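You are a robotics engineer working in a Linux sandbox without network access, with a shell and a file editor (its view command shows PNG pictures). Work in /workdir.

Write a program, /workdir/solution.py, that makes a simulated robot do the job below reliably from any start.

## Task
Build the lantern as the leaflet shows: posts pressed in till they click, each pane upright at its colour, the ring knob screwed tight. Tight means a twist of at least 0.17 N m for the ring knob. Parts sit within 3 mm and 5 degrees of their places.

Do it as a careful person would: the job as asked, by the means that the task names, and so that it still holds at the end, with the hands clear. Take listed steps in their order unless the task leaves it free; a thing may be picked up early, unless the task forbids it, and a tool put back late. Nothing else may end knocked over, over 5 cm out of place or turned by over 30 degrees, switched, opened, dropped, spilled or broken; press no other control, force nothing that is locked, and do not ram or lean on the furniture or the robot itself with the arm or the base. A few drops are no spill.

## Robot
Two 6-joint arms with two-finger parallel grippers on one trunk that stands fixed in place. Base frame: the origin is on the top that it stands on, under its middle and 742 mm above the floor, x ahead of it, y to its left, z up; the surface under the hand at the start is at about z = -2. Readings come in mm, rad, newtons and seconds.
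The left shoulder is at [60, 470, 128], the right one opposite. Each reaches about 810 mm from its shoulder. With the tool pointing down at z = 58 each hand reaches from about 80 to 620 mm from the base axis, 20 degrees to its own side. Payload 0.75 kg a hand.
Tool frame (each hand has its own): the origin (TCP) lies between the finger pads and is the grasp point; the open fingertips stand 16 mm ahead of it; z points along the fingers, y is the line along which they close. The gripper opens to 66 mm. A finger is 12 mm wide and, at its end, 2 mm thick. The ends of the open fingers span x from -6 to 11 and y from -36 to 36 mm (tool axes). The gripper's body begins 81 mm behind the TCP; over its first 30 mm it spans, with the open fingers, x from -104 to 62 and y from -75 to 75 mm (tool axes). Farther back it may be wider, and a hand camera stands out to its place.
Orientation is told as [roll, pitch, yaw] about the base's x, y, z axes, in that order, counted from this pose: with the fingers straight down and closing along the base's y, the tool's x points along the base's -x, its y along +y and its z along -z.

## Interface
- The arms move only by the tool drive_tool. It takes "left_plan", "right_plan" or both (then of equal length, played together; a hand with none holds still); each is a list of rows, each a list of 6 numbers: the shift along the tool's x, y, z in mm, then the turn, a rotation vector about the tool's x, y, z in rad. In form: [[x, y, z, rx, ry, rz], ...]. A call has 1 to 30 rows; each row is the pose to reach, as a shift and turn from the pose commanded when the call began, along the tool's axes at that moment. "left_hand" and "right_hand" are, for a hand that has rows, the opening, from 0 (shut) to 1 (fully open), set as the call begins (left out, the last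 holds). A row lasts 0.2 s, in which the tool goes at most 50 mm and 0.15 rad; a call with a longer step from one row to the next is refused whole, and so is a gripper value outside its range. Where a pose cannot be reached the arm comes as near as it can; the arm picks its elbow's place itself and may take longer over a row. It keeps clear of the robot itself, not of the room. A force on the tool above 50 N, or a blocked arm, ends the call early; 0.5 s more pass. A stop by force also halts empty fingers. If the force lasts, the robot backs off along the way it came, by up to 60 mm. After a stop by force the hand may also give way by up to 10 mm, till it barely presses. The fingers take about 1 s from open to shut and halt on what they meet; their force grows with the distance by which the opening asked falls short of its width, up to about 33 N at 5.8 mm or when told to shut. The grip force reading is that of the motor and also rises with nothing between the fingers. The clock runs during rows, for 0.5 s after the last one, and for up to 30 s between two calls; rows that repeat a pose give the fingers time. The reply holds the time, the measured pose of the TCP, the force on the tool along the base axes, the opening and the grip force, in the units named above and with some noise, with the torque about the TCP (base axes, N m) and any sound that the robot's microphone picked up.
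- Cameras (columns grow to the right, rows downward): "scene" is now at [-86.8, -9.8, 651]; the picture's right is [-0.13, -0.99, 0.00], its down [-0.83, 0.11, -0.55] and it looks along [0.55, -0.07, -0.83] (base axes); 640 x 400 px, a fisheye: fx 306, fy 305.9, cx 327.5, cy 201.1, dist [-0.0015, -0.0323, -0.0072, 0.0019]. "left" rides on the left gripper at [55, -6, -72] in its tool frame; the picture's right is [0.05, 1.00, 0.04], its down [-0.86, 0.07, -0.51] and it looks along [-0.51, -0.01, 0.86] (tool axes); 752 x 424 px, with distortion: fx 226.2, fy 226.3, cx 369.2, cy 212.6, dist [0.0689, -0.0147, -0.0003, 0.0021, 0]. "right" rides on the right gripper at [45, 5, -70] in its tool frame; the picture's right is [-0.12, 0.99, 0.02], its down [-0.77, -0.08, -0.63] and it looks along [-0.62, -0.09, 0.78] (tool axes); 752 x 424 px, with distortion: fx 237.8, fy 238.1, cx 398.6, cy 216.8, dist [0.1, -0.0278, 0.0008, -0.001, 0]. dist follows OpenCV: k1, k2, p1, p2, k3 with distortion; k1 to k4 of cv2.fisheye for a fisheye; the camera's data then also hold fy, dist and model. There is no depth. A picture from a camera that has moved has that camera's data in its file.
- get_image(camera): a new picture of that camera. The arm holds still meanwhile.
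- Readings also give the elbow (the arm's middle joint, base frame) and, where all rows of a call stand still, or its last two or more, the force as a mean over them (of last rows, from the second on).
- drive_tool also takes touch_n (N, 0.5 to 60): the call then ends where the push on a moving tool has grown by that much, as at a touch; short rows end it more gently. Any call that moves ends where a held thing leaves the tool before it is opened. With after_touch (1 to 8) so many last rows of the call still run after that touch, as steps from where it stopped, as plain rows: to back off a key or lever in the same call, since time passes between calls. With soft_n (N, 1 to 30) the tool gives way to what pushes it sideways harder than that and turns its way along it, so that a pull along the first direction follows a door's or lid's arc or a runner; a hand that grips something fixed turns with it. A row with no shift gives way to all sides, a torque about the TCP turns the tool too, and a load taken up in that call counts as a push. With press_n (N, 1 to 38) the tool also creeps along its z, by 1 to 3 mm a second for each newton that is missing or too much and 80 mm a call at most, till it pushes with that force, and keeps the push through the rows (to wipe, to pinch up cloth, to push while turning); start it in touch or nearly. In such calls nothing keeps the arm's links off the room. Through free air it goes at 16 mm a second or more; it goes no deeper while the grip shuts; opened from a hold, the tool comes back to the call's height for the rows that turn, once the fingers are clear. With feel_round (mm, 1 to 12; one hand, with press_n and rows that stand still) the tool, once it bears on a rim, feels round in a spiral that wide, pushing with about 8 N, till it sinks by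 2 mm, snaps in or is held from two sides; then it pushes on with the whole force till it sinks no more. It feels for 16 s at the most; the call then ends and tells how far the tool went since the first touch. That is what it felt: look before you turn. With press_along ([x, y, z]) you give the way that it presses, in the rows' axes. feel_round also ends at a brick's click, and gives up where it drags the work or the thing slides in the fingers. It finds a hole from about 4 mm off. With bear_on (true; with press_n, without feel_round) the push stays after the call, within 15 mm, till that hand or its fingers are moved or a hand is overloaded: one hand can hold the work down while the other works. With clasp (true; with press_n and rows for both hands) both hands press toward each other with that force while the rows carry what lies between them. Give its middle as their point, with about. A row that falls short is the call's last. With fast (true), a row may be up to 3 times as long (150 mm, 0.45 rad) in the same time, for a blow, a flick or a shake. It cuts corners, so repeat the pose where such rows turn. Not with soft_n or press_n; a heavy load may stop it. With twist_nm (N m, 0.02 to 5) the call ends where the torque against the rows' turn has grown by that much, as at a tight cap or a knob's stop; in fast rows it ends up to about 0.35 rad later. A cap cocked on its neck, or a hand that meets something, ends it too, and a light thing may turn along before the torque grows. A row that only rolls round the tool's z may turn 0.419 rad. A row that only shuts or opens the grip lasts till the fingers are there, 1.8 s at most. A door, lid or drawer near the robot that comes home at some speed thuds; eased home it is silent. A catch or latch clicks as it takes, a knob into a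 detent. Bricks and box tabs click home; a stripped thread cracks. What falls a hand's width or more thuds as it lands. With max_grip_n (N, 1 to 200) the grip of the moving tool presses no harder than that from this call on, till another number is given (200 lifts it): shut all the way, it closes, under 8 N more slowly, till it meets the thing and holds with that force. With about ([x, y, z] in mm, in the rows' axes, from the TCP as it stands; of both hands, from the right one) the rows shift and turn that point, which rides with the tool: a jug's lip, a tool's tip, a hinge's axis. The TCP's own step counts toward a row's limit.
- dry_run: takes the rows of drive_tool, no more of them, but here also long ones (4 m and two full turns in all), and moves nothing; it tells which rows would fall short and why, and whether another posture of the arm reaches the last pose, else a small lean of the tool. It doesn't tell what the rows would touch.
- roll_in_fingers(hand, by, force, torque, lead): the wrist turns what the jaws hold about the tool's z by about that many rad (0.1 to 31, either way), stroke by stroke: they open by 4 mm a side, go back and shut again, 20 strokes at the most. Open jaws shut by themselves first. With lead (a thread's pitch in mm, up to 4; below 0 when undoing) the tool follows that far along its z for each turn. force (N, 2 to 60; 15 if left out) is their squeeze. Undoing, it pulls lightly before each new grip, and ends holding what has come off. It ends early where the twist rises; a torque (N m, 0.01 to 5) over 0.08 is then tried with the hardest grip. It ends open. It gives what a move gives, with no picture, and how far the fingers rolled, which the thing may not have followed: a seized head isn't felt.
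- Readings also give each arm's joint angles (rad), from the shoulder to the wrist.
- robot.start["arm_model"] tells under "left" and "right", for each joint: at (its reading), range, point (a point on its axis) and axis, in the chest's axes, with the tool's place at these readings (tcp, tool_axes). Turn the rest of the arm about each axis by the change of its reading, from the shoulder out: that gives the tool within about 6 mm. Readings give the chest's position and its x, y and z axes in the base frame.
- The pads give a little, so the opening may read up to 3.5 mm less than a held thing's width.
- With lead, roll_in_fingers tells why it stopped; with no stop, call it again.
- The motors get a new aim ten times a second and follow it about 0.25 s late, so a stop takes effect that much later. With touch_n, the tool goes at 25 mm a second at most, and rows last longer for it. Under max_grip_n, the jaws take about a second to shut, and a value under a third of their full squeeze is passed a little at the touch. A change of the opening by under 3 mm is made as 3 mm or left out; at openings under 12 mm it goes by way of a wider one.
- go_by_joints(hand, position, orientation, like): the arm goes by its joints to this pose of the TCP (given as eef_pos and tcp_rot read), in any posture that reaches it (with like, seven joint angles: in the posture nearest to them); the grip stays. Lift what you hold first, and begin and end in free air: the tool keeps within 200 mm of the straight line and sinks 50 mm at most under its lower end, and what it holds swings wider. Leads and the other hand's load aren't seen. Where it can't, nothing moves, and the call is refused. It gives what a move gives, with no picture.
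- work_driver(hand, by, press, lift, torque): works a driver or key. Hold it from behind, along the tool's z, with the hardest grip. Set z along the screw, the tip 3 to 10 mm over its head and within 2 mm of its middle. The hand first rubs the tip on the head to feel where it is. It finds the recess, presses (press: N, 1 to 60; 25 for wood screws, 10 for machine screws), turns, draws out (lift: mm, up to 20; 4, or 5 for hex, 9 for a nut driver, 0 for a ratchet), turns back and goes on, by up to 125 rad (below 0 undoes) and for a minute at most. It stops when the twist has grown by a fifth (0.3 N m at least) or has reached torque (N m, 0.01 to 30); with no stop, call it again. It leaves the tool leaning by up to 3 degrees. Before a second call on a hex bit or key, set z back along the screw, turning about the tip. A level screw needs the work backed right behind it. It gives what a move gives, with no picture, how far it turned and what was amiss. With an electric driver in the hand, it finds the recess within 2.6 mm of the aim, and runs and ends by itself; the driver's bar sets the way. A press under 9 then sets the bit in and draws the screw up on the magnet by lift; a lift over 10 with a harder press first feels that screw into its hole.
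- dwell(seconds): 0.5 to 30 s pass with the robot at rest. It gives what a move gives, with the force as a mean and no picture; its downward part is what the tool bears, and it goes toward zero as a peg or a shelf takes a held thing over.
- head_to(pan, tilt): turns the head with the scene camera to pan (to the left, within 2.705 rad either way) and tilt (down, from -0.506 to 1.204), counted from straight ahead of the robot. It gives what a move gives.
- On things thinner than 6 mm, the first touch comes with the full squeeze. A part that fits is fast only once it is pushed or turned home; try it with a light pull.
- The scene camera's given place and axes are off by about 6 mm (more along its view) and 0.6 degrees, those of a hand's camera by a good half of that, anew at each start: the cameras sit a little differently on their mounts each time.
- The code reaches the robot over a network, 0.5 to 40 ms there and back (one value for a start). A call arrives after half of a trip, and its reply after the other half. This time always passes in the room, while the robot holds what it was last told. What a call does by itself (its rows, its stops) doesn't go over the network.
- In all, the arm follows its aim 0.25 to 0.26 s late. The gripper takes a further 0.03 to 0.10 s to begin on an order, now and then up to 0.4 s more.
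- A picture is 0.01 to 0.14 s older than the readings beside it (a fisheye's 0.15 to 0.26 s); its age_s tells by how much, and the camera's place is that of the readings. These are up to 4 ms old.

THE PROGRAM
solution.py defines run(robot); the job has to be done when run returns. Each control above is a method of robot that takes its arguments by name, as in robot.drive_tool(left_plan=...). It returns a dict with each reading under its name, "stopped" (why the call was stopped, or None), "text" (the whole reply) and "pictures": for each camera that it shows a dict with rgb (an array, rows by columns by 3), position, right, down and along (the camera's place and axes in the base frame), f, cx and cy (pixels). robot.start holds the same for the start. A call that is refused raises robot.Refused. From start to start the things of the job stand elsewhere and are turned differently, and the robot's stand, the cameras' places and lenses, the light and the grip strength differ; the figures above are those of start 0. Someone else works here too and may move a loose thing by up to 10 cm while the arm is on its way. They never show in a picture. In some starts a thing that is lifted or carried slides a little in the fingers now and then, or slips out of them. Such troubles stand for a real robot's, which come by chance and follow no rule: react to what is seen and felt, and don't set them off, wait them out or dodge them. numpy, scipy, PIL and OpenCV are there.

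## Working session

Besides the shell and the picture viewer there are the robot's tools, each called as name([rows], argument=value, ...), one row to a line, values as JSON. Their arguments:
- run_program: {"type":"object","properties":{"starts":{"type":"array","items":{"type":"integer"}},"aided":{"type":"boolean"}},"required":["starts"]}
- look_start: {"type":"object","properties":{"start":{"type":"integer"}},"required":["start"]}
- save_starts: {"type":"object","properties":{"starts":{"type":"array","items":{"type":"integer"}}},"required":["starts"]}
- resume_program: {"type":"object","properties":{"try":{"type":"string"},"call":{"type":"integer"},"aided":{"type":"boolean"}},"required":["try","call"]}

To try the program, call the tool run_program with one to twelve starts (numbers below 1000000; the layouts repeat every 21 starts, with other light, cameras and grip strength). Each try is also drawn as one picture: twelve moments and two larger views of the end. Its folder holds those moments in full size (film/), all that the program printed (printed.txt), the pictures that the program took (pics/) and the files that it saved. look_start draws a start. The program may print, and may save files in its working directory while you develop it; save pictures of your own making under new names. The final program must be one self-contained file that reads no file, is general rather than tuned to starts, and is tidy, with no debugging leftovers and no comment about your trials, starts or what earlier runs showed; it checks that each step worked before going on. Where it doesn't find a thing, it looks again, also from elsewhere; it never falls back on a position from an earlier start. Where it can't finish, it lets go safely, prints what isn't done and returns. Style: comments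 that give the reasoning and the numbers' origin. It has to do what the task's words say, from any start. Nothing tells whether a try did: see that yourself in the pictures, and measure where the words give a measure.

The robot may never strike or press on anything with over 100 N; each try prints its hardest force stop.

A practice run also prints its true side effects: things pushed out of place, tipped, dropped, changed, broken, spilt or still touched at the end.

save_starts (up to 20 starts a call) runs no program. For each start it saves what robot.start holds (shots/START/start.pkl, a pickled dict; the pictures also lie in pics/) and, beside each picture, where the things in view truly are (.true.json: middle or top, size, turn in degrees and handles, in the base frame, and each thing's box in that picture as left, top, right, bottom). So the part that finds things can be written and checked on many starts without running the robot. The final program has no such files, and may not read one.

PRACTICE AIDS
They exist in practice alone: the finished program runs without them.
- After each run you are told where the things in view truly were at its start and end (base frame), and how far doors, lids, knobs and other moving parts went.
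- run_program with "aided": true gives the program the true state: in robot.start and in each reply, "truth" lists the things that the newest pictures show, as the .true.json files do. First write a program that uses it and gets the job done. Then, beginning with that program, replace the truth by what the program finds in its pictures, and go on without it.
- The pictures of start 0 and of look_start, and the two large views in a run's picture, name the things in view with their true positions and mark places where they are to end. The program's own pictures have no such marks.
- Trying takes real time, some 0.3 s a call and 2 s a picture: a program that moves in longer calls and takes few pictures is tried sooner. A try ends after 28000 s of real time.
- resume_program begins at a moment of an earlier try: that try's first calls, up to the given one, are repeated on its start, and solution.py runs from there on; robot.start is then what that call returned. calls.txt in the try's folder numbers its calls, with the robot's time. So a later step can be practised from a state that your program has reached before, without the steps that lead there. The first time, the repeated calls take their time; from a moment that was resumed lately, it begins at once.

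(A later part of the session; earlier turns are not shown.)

View /workdir/v/a.png

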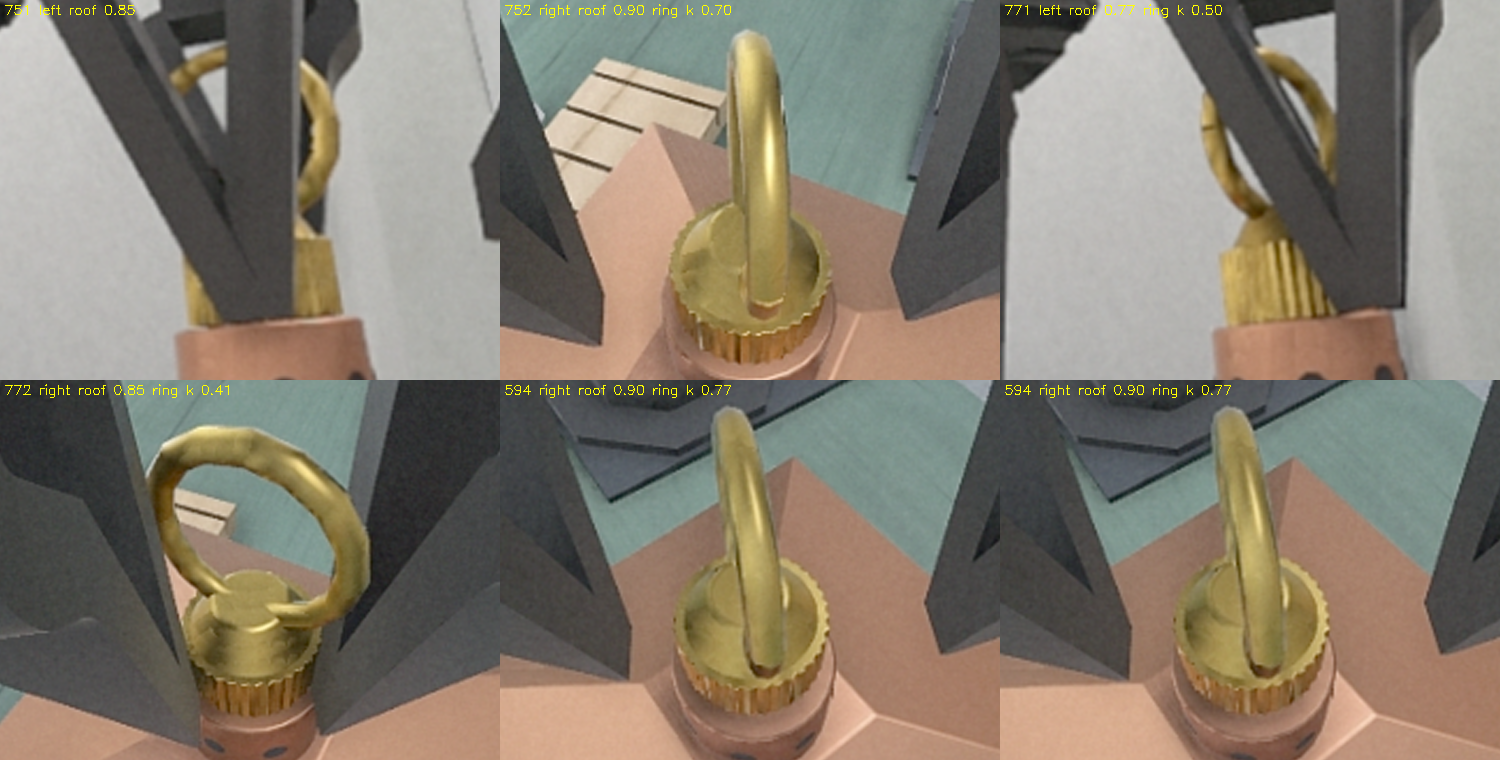

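```bash
cd /workdir && ls -la src dev && wc -l src/* && cat src/a_geom.py src/b_arm.py
```

```text
dev:
total 176
drwxr-xr-x  2 agent agent 4096 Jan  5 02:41 .
drwxr-xr-x 10 agent agent 4096 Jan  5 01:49 ..
-rwxr-xr-x  1 agent agent  277 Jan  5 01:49 build.sh
-rw-r--r--  1 agent agent  752 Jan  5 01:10 crop.py
-rw-r--r--  1 agent agent 3954 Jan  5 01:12 ex2.py
-rw-r--r--  1 agent agent 2450 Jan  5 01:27 ex3.py
-rw-r--r--  1 agent agent 2274 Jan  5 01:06 exlib.py
-rw-r--r--  1 agent agent 1532 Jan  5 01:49 fake.py
-rw-r--r--  1 agent agent 1711 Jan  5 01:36 geom0.py
-rw-r--r--  1 agent agent 4858 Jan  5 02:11 lib.py
-rw-r--r--  1 agent agent  607 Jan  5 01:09 mont.py
-rwxr-xr-x  1 agent agent  437 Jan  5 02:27 resume.sh
-rw-r--r--  1 agent agent  496 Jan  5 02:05 runfake.py
-rw-r--r--  1 agent agent 1585 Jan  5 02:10 show.py
-rw-r--r--  1 agent agent  617 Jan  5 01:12 t1.py
-rw-r--r--  1 agent agent 1109 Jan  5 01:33 t10.py
-rw-r--r--  1 agent agent 1867 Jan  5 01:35 t11.py
-rw-r--r--  1 agent agent 1116 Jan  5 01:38 t12.py
-rw-r--r--  1 agent agent  934 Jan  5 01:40 t13.py
-rw-r--r--  1 agent agent 2423 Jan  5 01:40 t14.py
-rw-r--r--  1 agent agent 1012 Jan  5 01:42 t15.py
-rw-r--r--  1 agent agent  526 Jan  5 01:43 t16.py
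-rw-r--r--  1 agent agent  867 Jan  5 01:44 t17.py
-rw-r--r--  1 agent agent 1931 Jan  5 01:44 t18.py
-rw-r--r--  1 agent agent 1523 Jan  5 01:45 t19.py
-rw-r--r--  1 agent agent  388 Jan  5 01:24 t2.py
-rw-r--r--  1 agent agent  679 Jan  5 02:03 t20.py
-rw-r--r--  1 agent agent  601 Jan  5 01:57 t21.py
-rw-r--r--  1 agent agent 2140 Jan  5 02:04 t22.py
-rw-r--r--  1 agent agent  354 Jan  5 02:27 t23.py
-rw-r--r--  1 agent agent 2254 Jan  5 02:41 t24.py
-rw-r--r--  1 agent agent 1223 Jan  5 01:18 t3.py
-rw-r--r--  1 agent agent 1614 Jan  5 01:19 t4.py
-rw-r--r--  1 agent agent 1739 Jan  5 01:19 t5.py
-rw-r--r--  1 agent agent 2627 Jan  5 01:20 t6.py
-rw-r--r--  1 agent agent  447 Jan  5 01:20 t7.py
-rw-r--r--  1 agent agent 2199 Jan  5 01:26 t8.py
-rw-r--r--  1 agent agent  414 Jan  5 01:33 t9.py
-rw-r--r--  1 agent agent 1875 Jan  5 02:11 trial1.py
-rw-r--r--  1 agent agent 1907 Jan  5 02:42 trial2.py
-rw-r--r--  1 agent agent 7895 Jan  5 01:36 vis0.py
-rw-r--r--  1 agent agent 3323 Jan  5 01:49 z_debug.py

src:
total 112
drwxr-xr-x  2 agent agent  4096 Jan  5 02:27 .
drwxr-xr-x 10 agent agent  4096 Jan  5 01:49 ..
-rw-r--r--  1 agent agent  2895 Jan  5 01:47 a_geom.py
-rw-r--r--  1 agent agent  4000 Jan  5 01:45 b_arm.py
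-rw-r--r--  1 agent agent 11594 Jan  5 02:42 c_shapes.py
-rw-r--r--  1 agent agent  4427 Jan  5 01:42 d_vision.py
-rw-r--r--  1 agent agent 14499 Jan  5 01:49 e_world.py
-rw-r--r--  1 agent agent  6378 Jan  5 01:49 f_find.py
-rw-r--r--  1 agent agent  8959 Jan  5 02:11 g_plan.py
-rw-r--r--  1 agent agent  8739 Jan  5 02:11 h_motion.py
-rw-r--r--  1 agent agent  3493 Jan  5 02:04 i_kit.py
-rw-r--r--  1 agent agent 10343 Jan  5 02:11 j_scout.py
-rw-r--r--  1 agent agent  1590 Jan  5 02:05 k_reach.py
-rw-r--r--  1 agent agent  7094 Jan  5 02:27 l_fitter.py
  106 src/a_geom.py
   87 src/b_arm.py
  247 src/c_shapes.py
   79 src/d_vision.py
  279 src/e_world.py
  116 src/f_find.py
  161 src/g_plan.py
  163 src/h_motion.py
   54 src/i_kit.py
  195 src/j_scout.py
   32 src/k_reach.py
  136 src/l_fitter.py
 1655 total
import itertools

import cv2
import numpy as np
from scipy.sparse.csgraph import dijkstra
from scipy.spatial import ConvexHull
from scipy.spatial.transform import Rotation

# ----------------------------------------------------------------------------
# Poses: 4 x 4 matrices or stacks of them; lengths in mm, angles in rad
# ----------------------------------------------------------------------------

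DEG = np.pi / 180
QUARTERS = np.arange(4) * np.pi / 2
UP = np.array([0.0, 0.0, 1.0])
RANDOM = np.random.default_rng(0)


def norm(v):
    return np.sqrt(np.sum(np.square(v), axis=-1))


def unit(v):
    return np.asarray(v, float) / np.maximum(norm(v), 1e-9)[..., None]


def vector(*parts):
    return np.stack(np.broadcast_arrays(*parts), axis=-1).astype(float)


def combinations(*ranges):
    """Every combination of the values given, as one flat array for each range."""
    return [grid.ravel() for grid in np.meshgrid(*ranges, indexing="ij")]


def pose(rotation, place=(0, 0, 0)):
    T = np.zeros(np.broadcast_shapes(np.shape(rotation)[:-2], np.shape(place)[:-1]) + (4, 4))
    T[..., :3, :3], T[..., :3, 3], T[..., 3, 3] = rotation, place, 1
    return T


def place_of(T):
    return T[..., :3, 3]


def shift(x=0.0, y=0.0, z=0.0):
    return pose(np.eye(3), vector(x, y, z))


def from_six(v):
    """The pose for a shift and a rotation vector."""
    v = np.array(v, float)
    rotation = Rotation.from_rotvec(v[..., 3:].reshape(-1, 3)).as_matrix()
    return pose(rotation.reshape(v.shape[:-1] + (3, 3)), v[..., :3])


def to_six(T):
    spin = Rotation.from_matrix(T[..., :3, :3].reshape(-1, 3, 3)).as_rotvec()
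    return np.concatenate([place_of(T), spin.reshape(T.shape[:-2] + (3,))], axis=-1)


def turn(x=0.0, y=0.0, z=0.0):
    """The pose that turns by the rotation vector (x, y, z)."""
    return from_six(vector(0, 0, 0, x, y, z))


def standing(x, y, z=0.0, yaw=0.0):
    return from_six(vector(x, y, z, 0, 0, yaw))


def inv(T):
    back = np.swapaxes(T[..., :3, :3], -1, -2)
    return pose(back, -(back @ T[..., :3, 3:])[..., 0])


def sized(T, scale):
    """The same pose with its shift scaled."""
    return pose(T[..., :3, :3], place_of(T) * np.asarray(scale)[..., None])


def apply(T, points):
    """Carries a point, or rows of points, out of the frame T."""
    points = np.asarray(points, float)
    if points.ndim == 1:
        return T[..., :3, :3] @ points + place_of(T)
    return points @ np.swapaxes(T[..., :3, :3], -1, -2) + place_of(T)[..., None, :]


def gap(A, B):
    """Distance and angle between two poses."""
    v = to_six(inv(A) @ B)
    return norm(v[..., :3]), norm(v[..., 3:])


def yaw_of(T):
    return np.arctan2(T[..., 1, 0] - T[..., 0, 1], T[..., 0, 0] + T[..., 1, 1])


def tilt_of(T):
    return np.arccos(np.clip(T[..., 2, 2], -1, 1))


def wrap(angle, period=2 * np.pi):
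    return (angle + period / 2) % period - period / 2


# ----------------------------------------------------------------------------
# The arms. The link lengths are those of robot.start["arm_model"].
# ----------------------------------------------------------------------------

SIDE = {"left": -1, "right": 1}  # the left arm's rolling joints count the other way round
OTHER = {"left": "right", "right": "left"}
SHOULDER = {hand: shift(60, -470 * side, 128) for hand, side in SIDE.items()}
ELBOW_OFFSET, LINK, HAND_LENGTH = 59.55, 300.0, 199.75
FINGERS_DOWN = pose(np.diag([-1.0, 1.0, -1.0]))
FULL_OPENING, FINGERTIP = 66.0, 16.3

# The joints' ranges less a margin. The elbow is never quite stretched, and the wrist stays
# bent to one side: where it is straight, its two rolling joints would have to whirl round.
LOWEST = np.array([-2.2, -0.8, 0.45, -2.2, 0.25, -2.95])
HIGHEST = np.array([2.4, 1.15, 2.9, 2.2, 2.12, 2.95])


def links(hand, q):
    """The frames of the six links and of the tool at the joint angles q."""
    q, side = np.moveaxis(np.asarray(q, float), -1, 0), SIDE[hand]
    steps = [SHOULDER[hand] @ turn(z=side * q[0]), turn(y=q[1]),
             from_six(vector(ELBOW_OFFSET, 0, LINK, 0, q[2], 0)), standing(0, 0, LINK, side * q[3]),
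             turn(y=q[4]), turn(z=side * q[5]), shift(z=HAND_LENGTH)]
    return list(itertools.accumulate(steps, np.matmul))


def forward(hand, q):
    return links(hand, q)[-1]


def inverse(hand, T):
    """Joint angles for the tool pose T, elbow up. Out of reach they fail in_range."""
    side = SIDE[hand]
    x, y, z = np.moveaxis(apply(T, [0, 0, -HAND_LENGTH]) - place_of(SHOULDER[hand]), -1, 0)
    upper, kink = np.hypot(ELBOW_OFFSET, LINK), np.arctan2(ELBOW_OFFSET, LINK)
    bend = np.arccos(np.clip((x * x + y * y + z * z - upper ** 2 - LINK ** 2) / (2 * upper * LINK), -1, 1))
    lean = np.arctan2(np.hypot(x, y), z) - np.arctan2(LINK * np.sin(bend), upper + LINK * np.cos(bend))
    waist = np.arctan2(y, x)
    W = inv(turn(z=waist) @ turn(y=lean + bend)) @ T
    return vector(side * waist, lean - kink, bend + kink, side * np.arctan2(W[..., 1, 2], W[..., 0, 2]),
                  tilt_of(W), side * np.arctan2(W[..., 2, 1], -W[..., 2, 0]))


def leeway(q):
    """How far the tightest joint is from the end of its range."""
    return np.minimum(q - LOWEST, HIGHEST - q).min(axis=-1)


def in_range(q):
    return leeway(q) > 0


def aimed(yaw=0.0, pitch=0.0, roll=0.0):
    """A tool orientation: fingers down, swung up by pitch toward the heading yaw, then rolled."""
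    return turn(z=yaw) @ turn(y=-np.asarray(pitch)) @ FINGERS_DOWN @ turn(z=roll)


def beads(first, last, count):
    """A row of balls, each as x, y, z and radius."""
    return np.linspace(first, last, count)


def hand_balls(opening, lens):
    """Balls that fill the gripper, in the tool's frame; lens is where its camera sits."""
    finger = np.vstack([beads((5.5, 1.5, 14, 2.5), (11, 10.5, -22, 8), 7),
                        beads((0, 1.5, 14, 2.5), (-9, 10.5, -22, 8), 7),
                        beads((11, 15, -34, 11), (11, 16, -60, 14), 3),
                        beads((-12, 15, -34, 11), (-18, 16, -60, 14), 3)]) + [0, opening / 2, 0, 0]
    return np.vstack([finger, finger * [1, -1, 1, 1],
                      beads((8, -56, -90, 21), (8, 56, -90, 21), 5),
                      beads((-18, -56, -90, 21), (-18, 56, -90, 21), 5),
                      beads((0, 0, -122, 32), (-80, 0, -120, 30), 3),
                      beads((32, 0, -88, 10), (lens[0] + 5, lens[1], lens[2] - 10, 15), 2)])


LINK_BALLS = {1: beads((0, 0, 60, 44), (0, 0, 300, 32), 6),
              2: beads((0, 0, 0, 46), (0, 0, 300, 35), 8),
              4: beads((0, 0, 35, 36), (-15, 0, 55, 36), 2)}
POLE_BALLS = beads((0, 0, 60, 32), (-140, 0, 620, 40), 15)  # the pole that carries the head


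def carried(T, balls):
    """Balls carried out of the frame T."""
    middles = apply(T, balls[:, :3])
    return np.concatenate([middles, np.broadcast_to(balls[:, 3:], middles.shape[:-1] + (1,))], axis=-1)
```

```bash
cd /workdir && cat src/h_motion.py src/l_fitter.py
```

```text
# ----------------------------------------------------------------------------
# Moving the soft arms
# ----------------------------------------------------------------------------

# A joint trails its aim by its friction's worth (rad), and gives to the arm's weight (rad per N m).
PLAY = np.array([0.0028, 0.009, 0.0075, 0.0035, 0.004, 0.0025])
GIVE = np.array([0, 0.0026, 0.0022, 0.015, 0.01, 0])
LEAST_STEP = np.array([0.0007, 0.0009, 0.001, 0.002, 0.002, 0.003])  # smaller ones are lost in the readings' noise


def read_pose(reading, hand):
    return pose(Rotation.from_euler("xyz", reading[hand + "_tcp_rot"]).as_matrix(), reading[hand + "_eef_pos"]) @ FINGERS_DOWN


def short_rows(start, poses):
    """The poses, with more put in where a step is longer than a row may be."""
    rows = [start]
    for T in poses:
        way = to_six(inv(rows[-1]) @ T)
        count = 1 + int(max(norm(way[:3]) / 48, norm(way[3:]) / 0.14))
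        rows.extend(rows[-1] @ from_six(np.linspace(0, way, count + 1)[1:]))
    return np.array(rows[1:])


class Body:
    """The robot's controls in terms of true poses, with the joints' friction made up for."""

    def __init__(self, robot):
        self.robot, start = robot, robot.start
        self.world = World({hand: inv(read_pose(start, hand)) @ given_pose(start["pictures"][hand]) for hand in SIDE})
        self.take_in(start)
        self.pictures = {camera: Picture(camera, data, self.world.joints, self.world.openings)
                         for camera, data in start["pictures"].items()}
        self.aim = {hand: read_pose(start, hand) for hand in SIDE}  # the commanded pose, from which rows count
        self.aim_known = dict.fromkeys(SIDE, False)
        self.lead = {hand: np.array([-PLAY, PLAY]) for hand in SIDE}  # what it takes to move each joint down and up
        self.heard = ""

    def take_in(self, reply):
        self.reading = reply
        for hand in SIDE:
            self.world.moved(hand, inverse(hand, read_pose(reply, hand)), reply[hand + "_opening"])

    def call(self, control, **arguments):
        try:
            reply = getattr(self.robot, control)(**arguments)
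        except self.robot.Refused as refusal:
            raise Trouble(f"{control} was refused: {refusal}") from None
        if "left_eef_pos" in reply:
            self.take_in(reply)
        self.heard += str(reply.get("heard", ""))
        return reply

    def snap(self, camera):
        data = self.call("get_image", camera=camera)["pictures"][camera]
        self.pictures[camera] = Picture(camera, data, self.world.joints, self.world.openings)
        return self.pictures[camera]

    def force(self, hand):
        return np.array(self.reading.get(hand + "_mean force", self.reading[hand + "_contact_force"]), float)

    def send(self, hand, aims, **options):
        """Plays commanded poses as rows. Returns whether they all ran."""
        aims = short_rows(self.aim[hand], aims)
        for first in range(0, len(aims), 30):
            rows = aims[first:first + 30]
            reply = self.call("drive_tool", **{hand + "_plan": to_six(inv(self.aim[hand]) @ rows).round(6).tolist()}, **options)
            self.aim[hand] = rows[-1]
            if reply["stopped"] or "measured one" in reply["text"] or gap(rows[-1], read_pose(reply, hand))[0] > 40:
                self.lose_aim(hand)
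                return False
        return True

    def lose_aim(self, hand):
        self.aim[hand], self.aim_known[hand] = read_pose(self.reading, hand), False

    def command(self, hand, q):
        """Aims the joints at q, close by. This ends three times as exactly as rows do."""
        T = forward(hand, q)
        angles = Rotation.from_matrix((T @ FINGERS_DOWN)[:3, :3]).as_euler("xyz")
        reply = self.call("go_by_joints", hand=hand, position=place_of(T).tolist(), orientation=angles.tolist(),
                          like=np.insert(q, 2, 0).tolist())
        self.aim[hand], self.aim_known[hand] = T, True
        if reply["stopped"]:
            self.lose_aim(hand)
            raise Trouble(f"the {hand} arm was stopped: {reply['stopped']}")

    def regain_aim(self, hand):
        """Commands, in free air, the pose that the arm has anyway, so that rows count from a known pose."""
        self.lead[hand] = np.array([-PLAY, PLAY])
        self.command(hand, self.aims_for(hand, self.world.joints[hand], 0))

    def aims_for(self, hand, wanted, sense):
        """Each joint is aimed ahead by what it takes to move it in its sense; with none, at the middle of its play."""
        lead = self.lead[hand]
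        return wanted - GIVE * weight_torques(hand, wanted) + lead.mean(axis=0) + sense * (lead[1] - lead[0]) / 2

    def learn_lead(self, hand, wanted, sense, rate):
        """What a move in free air has left over corrects the lead."""
        lead = self.lead[hand] + rate * wrap(wanted - self.world.joints[hand]) * np.array([sense < 0, sense > 0])
        self.lead[hand] = np.clip(lead, np.array([-PLAY, PLAY]) - 0.015, np.array([-PLAY, PLAY]) + 0.015)

    def follow(self, hand, tools, touching=False, **options):
        """Takes the tool through true poses, a row each."""
        wanted = np.vstack([self.world.joints[hand], self.world.joints_for(hand, tools)])
        sense, last = np.zeros(wanted.shape), wanted[0]
        for i in range(1, len(wanted)):
            moves = abs(wanted[i] - last) > LEAST_STEP
            sense[i], last = np.where(moves, np.sign(wanted[i] - last), sense[i - 1]), np.where(moves, wanted[i], last)
        sense[0] = 0.7 * sense[1]
        wanted, sense = np.vstack([wanted, wanted[-1], wanted[-1]]), np.vstack([sense, sense[-1], sense[-1]])
        if not self.send(hand, forward(hand, self.aims_for(hand, wanted, sense)), **options):
            raise Trouble(f"the {hand} arm was stopped: {self.reading['stopped']}")
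        if not touching:
            self.learn_lead(hand, wanted[-1], sense[-1], 0.15 if self.aim_known[hand] else 0.6)

    def straight(self, hand, T, step=12.0, **options):
        """Takes the tool to T in a line, slowing down toward its end."""
        start = self.world.tool(hand)
        way = to_six(inv(start) @ T)
        count = int(np.ceil(np.pi / 2 * max(norm(way[:3]) / step, norm(way[3:]) / 0.1, 1)))
        self.follow(hand, start @ from_six(np.outer(np.sin(np.linspace(0, np.pi / 2, count + 1)[1:]), way)), **options)

    def nudge(self, hand, T, point, slack=0.007, touching=False):
        """A small, exact move, after which the point of the tool is where the pose T has it.

        The wrist's joints stick and then jump by some 0.005 rad. Those that are right to within the
        slack are therefore left alone, and the three large joints make up for them.
        """
        world, now = self.world, self.world.joints[hand]
        wanted = world.joints_for(hand, T)
        wanted[3:] = np.where(abs(wanted - now) < slack, now, wanted)[3:]
        places = apply(world.tool(hand, wanted + 1e-4 * np.eye(4, 6, -1)), point)
        wanted[:3] += np.linalg.solve((places[1:] - places[0]).T / 1e-4, apply(T, point) - places[0])
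        sense = np.sign(wanted - now) * (abs(wanted - now) > LEAST_STEP)
        self.command(hand, self.aims_for(hand, wanted, sense))
        if not touching:
            self.learn_lead(hand, wanted, sense, 0.45)

    def settle(self, hand, T, points=((0, 0, 0),), within=0.6, tries=6):
        """Nudges the tool to T till the points that it carries are within so much sideways. Returns how far they are."""
        for attempt in range(tries + 1):
            off = apply(self.world.tool(hand), points) - apply(T, points)
            miss = max(norm(off * [1, 1, 0.5]).max(), within * gap(self.world.tool(hand), T)[1] / DEG)
            if miss < within or attempt == tries:
                note('settled', attempt, '%.2f' % miss)
                return miss
            self.nudge(hand, T, np.mean(points, axis=0))

    def travel(self, hand, goal, opening=None):
        """Goes to the joint angles by a free way, changing the opening as it sets off."""
        space = Space(self.world, hand, max(opening or 0, self.world.openings[hand]))
        corners = space.route(goal)
        rows = np.vstack([space.between(a, b, 30 if len(space.load) else 36)[1:] for a, b in zip(corners, corners[1:])])
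        options = {} if opening is None else {hand + "_hand": opening / FULL_OPENING}
        self.follow(hand, forward(hand, rows), **options)
        if not self.aim_known[hand] and space.clearance(goal[None])[0] > 10:
            self.regain_aim(hand)

    def grip(self, hand, opening, **options):
        self.send(hand, np.array([self.aim[hand]] * 2), **{hand + "_hand": min(opening / FULL_OPENING, 1.0)}, **options)


# ----------------------------------------------------------------------------
# Taking parts and putting them in
# ----------------------------------------------------------------------------

IN_FINGERS = np.array([0.7, 0.15, 0.7, 0.3 * DEG, 1.0 * DEG, 0.3 * DEG])  # a held part slides along the pads only


class Fitter(Scout):
    def leeway_of(self, thing):
        """How far a thing may have shifted unnoticed, by what holds it."""
        if thing.parent in SIDE:
            return IN_FINGERS
        if thing.parent is None:
            return doubt(1, 0.1, 0.1, 70 / norm(thing.shape.points).max())
        return doubt(0.1, 0.2, 0.1, 0.2) if thing.parent is self.base else doubt(0.6, 0.1, 0.7, 1.5)

    def look(self, cameras, things):
        """Takes a picture with each camera and fits the things, the last of them more widely if it is not seen.

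        Returns whether it was seen, or None if it is out of view.
        """
        pictures = [self.snap(camera) for camera in cameras]
        for thing in things:
            for widening in (1, 4, 10):
                self.world.loosen(thing.states, widening * self.leeway_of(thing))
                outcomes = [self.world.see(picture, thing) for picture in pictures]
                if True in outcomes or False not in outcomes:
                    break
        return True if True in outcomes else False if False in outcomes else None

    def confirm(self, hand, part):
        if not self.look([hand], [thing for thing in (part.parent, part) if isinstance(thing, Thing)]):
            raise Trouble(f"the {part.name} is not where it was")

    def wide(self, part):
        return min(part.kind.width * self.world.scale + part.kind.spare, FULL_OPENING)

    def space_for(self, hand, part):
        return Space(self.world, hand, self.wide(part), [part], loaded=False, alone=True)

    def pick(self, hand, part, grip):
        """Shuts the hand on the part, at the tool pose grip in the part's frame."""
        world, opening = self.world, self.wide(part)
        self.park(OTHER[hand])
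        self.view(hand, [part], place_of(world.pose(part) @ grip), 50)
        self.confirm(hand, part)
        self.travel(hand, inverse(hand, way_out(Space(world, hand, opening), world.pose(part) @ grip)), opening)
        self.confirm(hand, part)
        self.straight(hand, shift(z=3) @ world.pose(part) @ grip)
        if self.look([hand], [part]) is False:
            raise Trouble(f"the {part.name} is not between the fingers")
        self.settle(hand, world.pose(part) @ grip, within=0.9)
        self.grip(hand, 0)
        note('gripped', part.name, world.openings[hand], self.reading[hand + '_grip_force'], self.force(hand))
        world.put(part, hand, np.eye(4), 1.5 * IN_FINGERS, sized(inv(grip), 1 / world.scale))

    def lift(self, hand, height):
        self.straight(hand, shift(z=height) @ self.world.tool(hand), 7, touching=True)

    def tool_for(self, hand, target):
        """The tool pose that has the held part at the target."""
        return target @ inv(self.world.pose(self.world.held(hand))) @ self.world.tool(hand)

    def over(self, seat, height):
        return self.world.on(self.base, seat) @ shift(z=height)

    def misfit(self, part, seat):
        """How far each of the part's key points is from its place, along the seat's axes."""
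        keys = part.kind.keys * self.world.scale
        return apply(inv(self.over(seat, 0)) @ self.world.pose(part), keys) - keys

    def bring(self, hand, part, seat, guides):
        """Carries the part over its seat and has the other hand watch where the two are to meet."""
        world, kind = self.world, part.kind
        self.travel(hand, inverse(hand, self.tool_for(hand, self.over(seat, kind.rise * world.scale))))
        self.look([hand], guides + [part])
        self.straight(hand, self.tool_for(hand, self.over(seat, (kind.engage + 12) * world.scale)))
        focus = apply(self.over(seat, kind.engage * world.scale), kind.keys.mean(axis=0) * world.scale)
        radius = 25 + 0.7 * norm(kind.keys[:, :2]).max()
        heights = np.linspace(0, kind.rise + 30, 4)
        swept = world.arm_balls(hand, links(hand, inverse(hand, self.tool_for(hand, self.over(seat, heights)))), self.wide(part))
        things = guides + [part]
        own = sharpness(world, things, focus, radius, hand, self.pictures[hand], world.tool(hand)[None])
        self.view(OTHER[hand], things, focus, radius, own, swept.reshape(-1, 4))

    def line_up(self, hand, part, seat, height, guides):
        world = self.world
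        for attempt in range(4):
            if not self.look([OTHER[hand], hand], guides + [part]):
                raise Trouble(f"the {part.name} is not seen in the hand")
            off = self.misfit(part, seat) - [0, 0, height]
            note('line up', off.ravel())
            if attempt and norm(off * [1, 1, 0.4]).max() < 0.9:
                return
            keys = apply(inv(world.tool(hand)) @ world.pose(part), part.kind.keys * world.scale)
            self.settle(hand, self.tool_for(hand, self.over(seat, height)), keys)

    def dip(self, hand, part, seat, height):
        world = self.world
        point = apply(inv(world.tool(hand)) @ world.pose(part), part.kind.keys.mean(axis=0) * world.scale)
        self.nudge(hand, self.tool_for(hand, self.over(seat, height)), point, 0.016, touching=True)

    def push(self, hand, point, force):
        """Aims the joints so that the tool pushes straight down at the point with about that force."""
        q = self.world.joints[hand]
        places = apply(forward(hand, q + 1e-4 * np.eye(7, 6, -1)), point)
        torques = (places[0, 2] - places[1:, 2]) * 10 * force
        start, end = inverse(hand, self.aim[hand]), self.aims_for(hand, q, np.clip(GIVE * torques / PLAY, -1, 1)) + GIVE * torques
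        return self.send(hand, forward(hand, start + np.outer([0.3, 0.6, 0.8, 1, 1, 1], end - start)))

    def let_go(self, hand, parent, seat, lie=np.eye(4)):
        part = self.world.held(hand)
        self.push(hand, (0, 0, 0), 0)
        self.grip(hand, self.wide(part))
        self.world.put(part, parent, seat, np.zeros(6), lie)
        self.withdraw(hand)

    def withdraw(self, hand):
        self.straight(hand, way_out(Space(self.world, hand), self.world.tool(hand)), 8)

    def choose(self, part):
        world, options = self.world, []
        for hand in SIDE:
            space = self.space_for(hand, part)
            here, there = ease(space, part.kind, world.pose(part), LIFT), ease(space, part.kind, self.over(part.home, 0), part.kind.rise)
            score = np.minimum(here.max(axis=0), there.max(axis=0))
            g = score.argmax()
            options.append((score[g], hand, part.kind.tools(world.scale)[here[:, g].argmax(), g],
                            part.home @ part.kind.spins[there[:, g].argmax()] @ inv(part.kind.spins[here[:, g].argmax()]), g))
        best = max(options, key=lambda option: option[0])
        note('choose', part.name, best[0], best[1], best[4])
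        return best[1:4]


class Job(Fitter):
    pass
```

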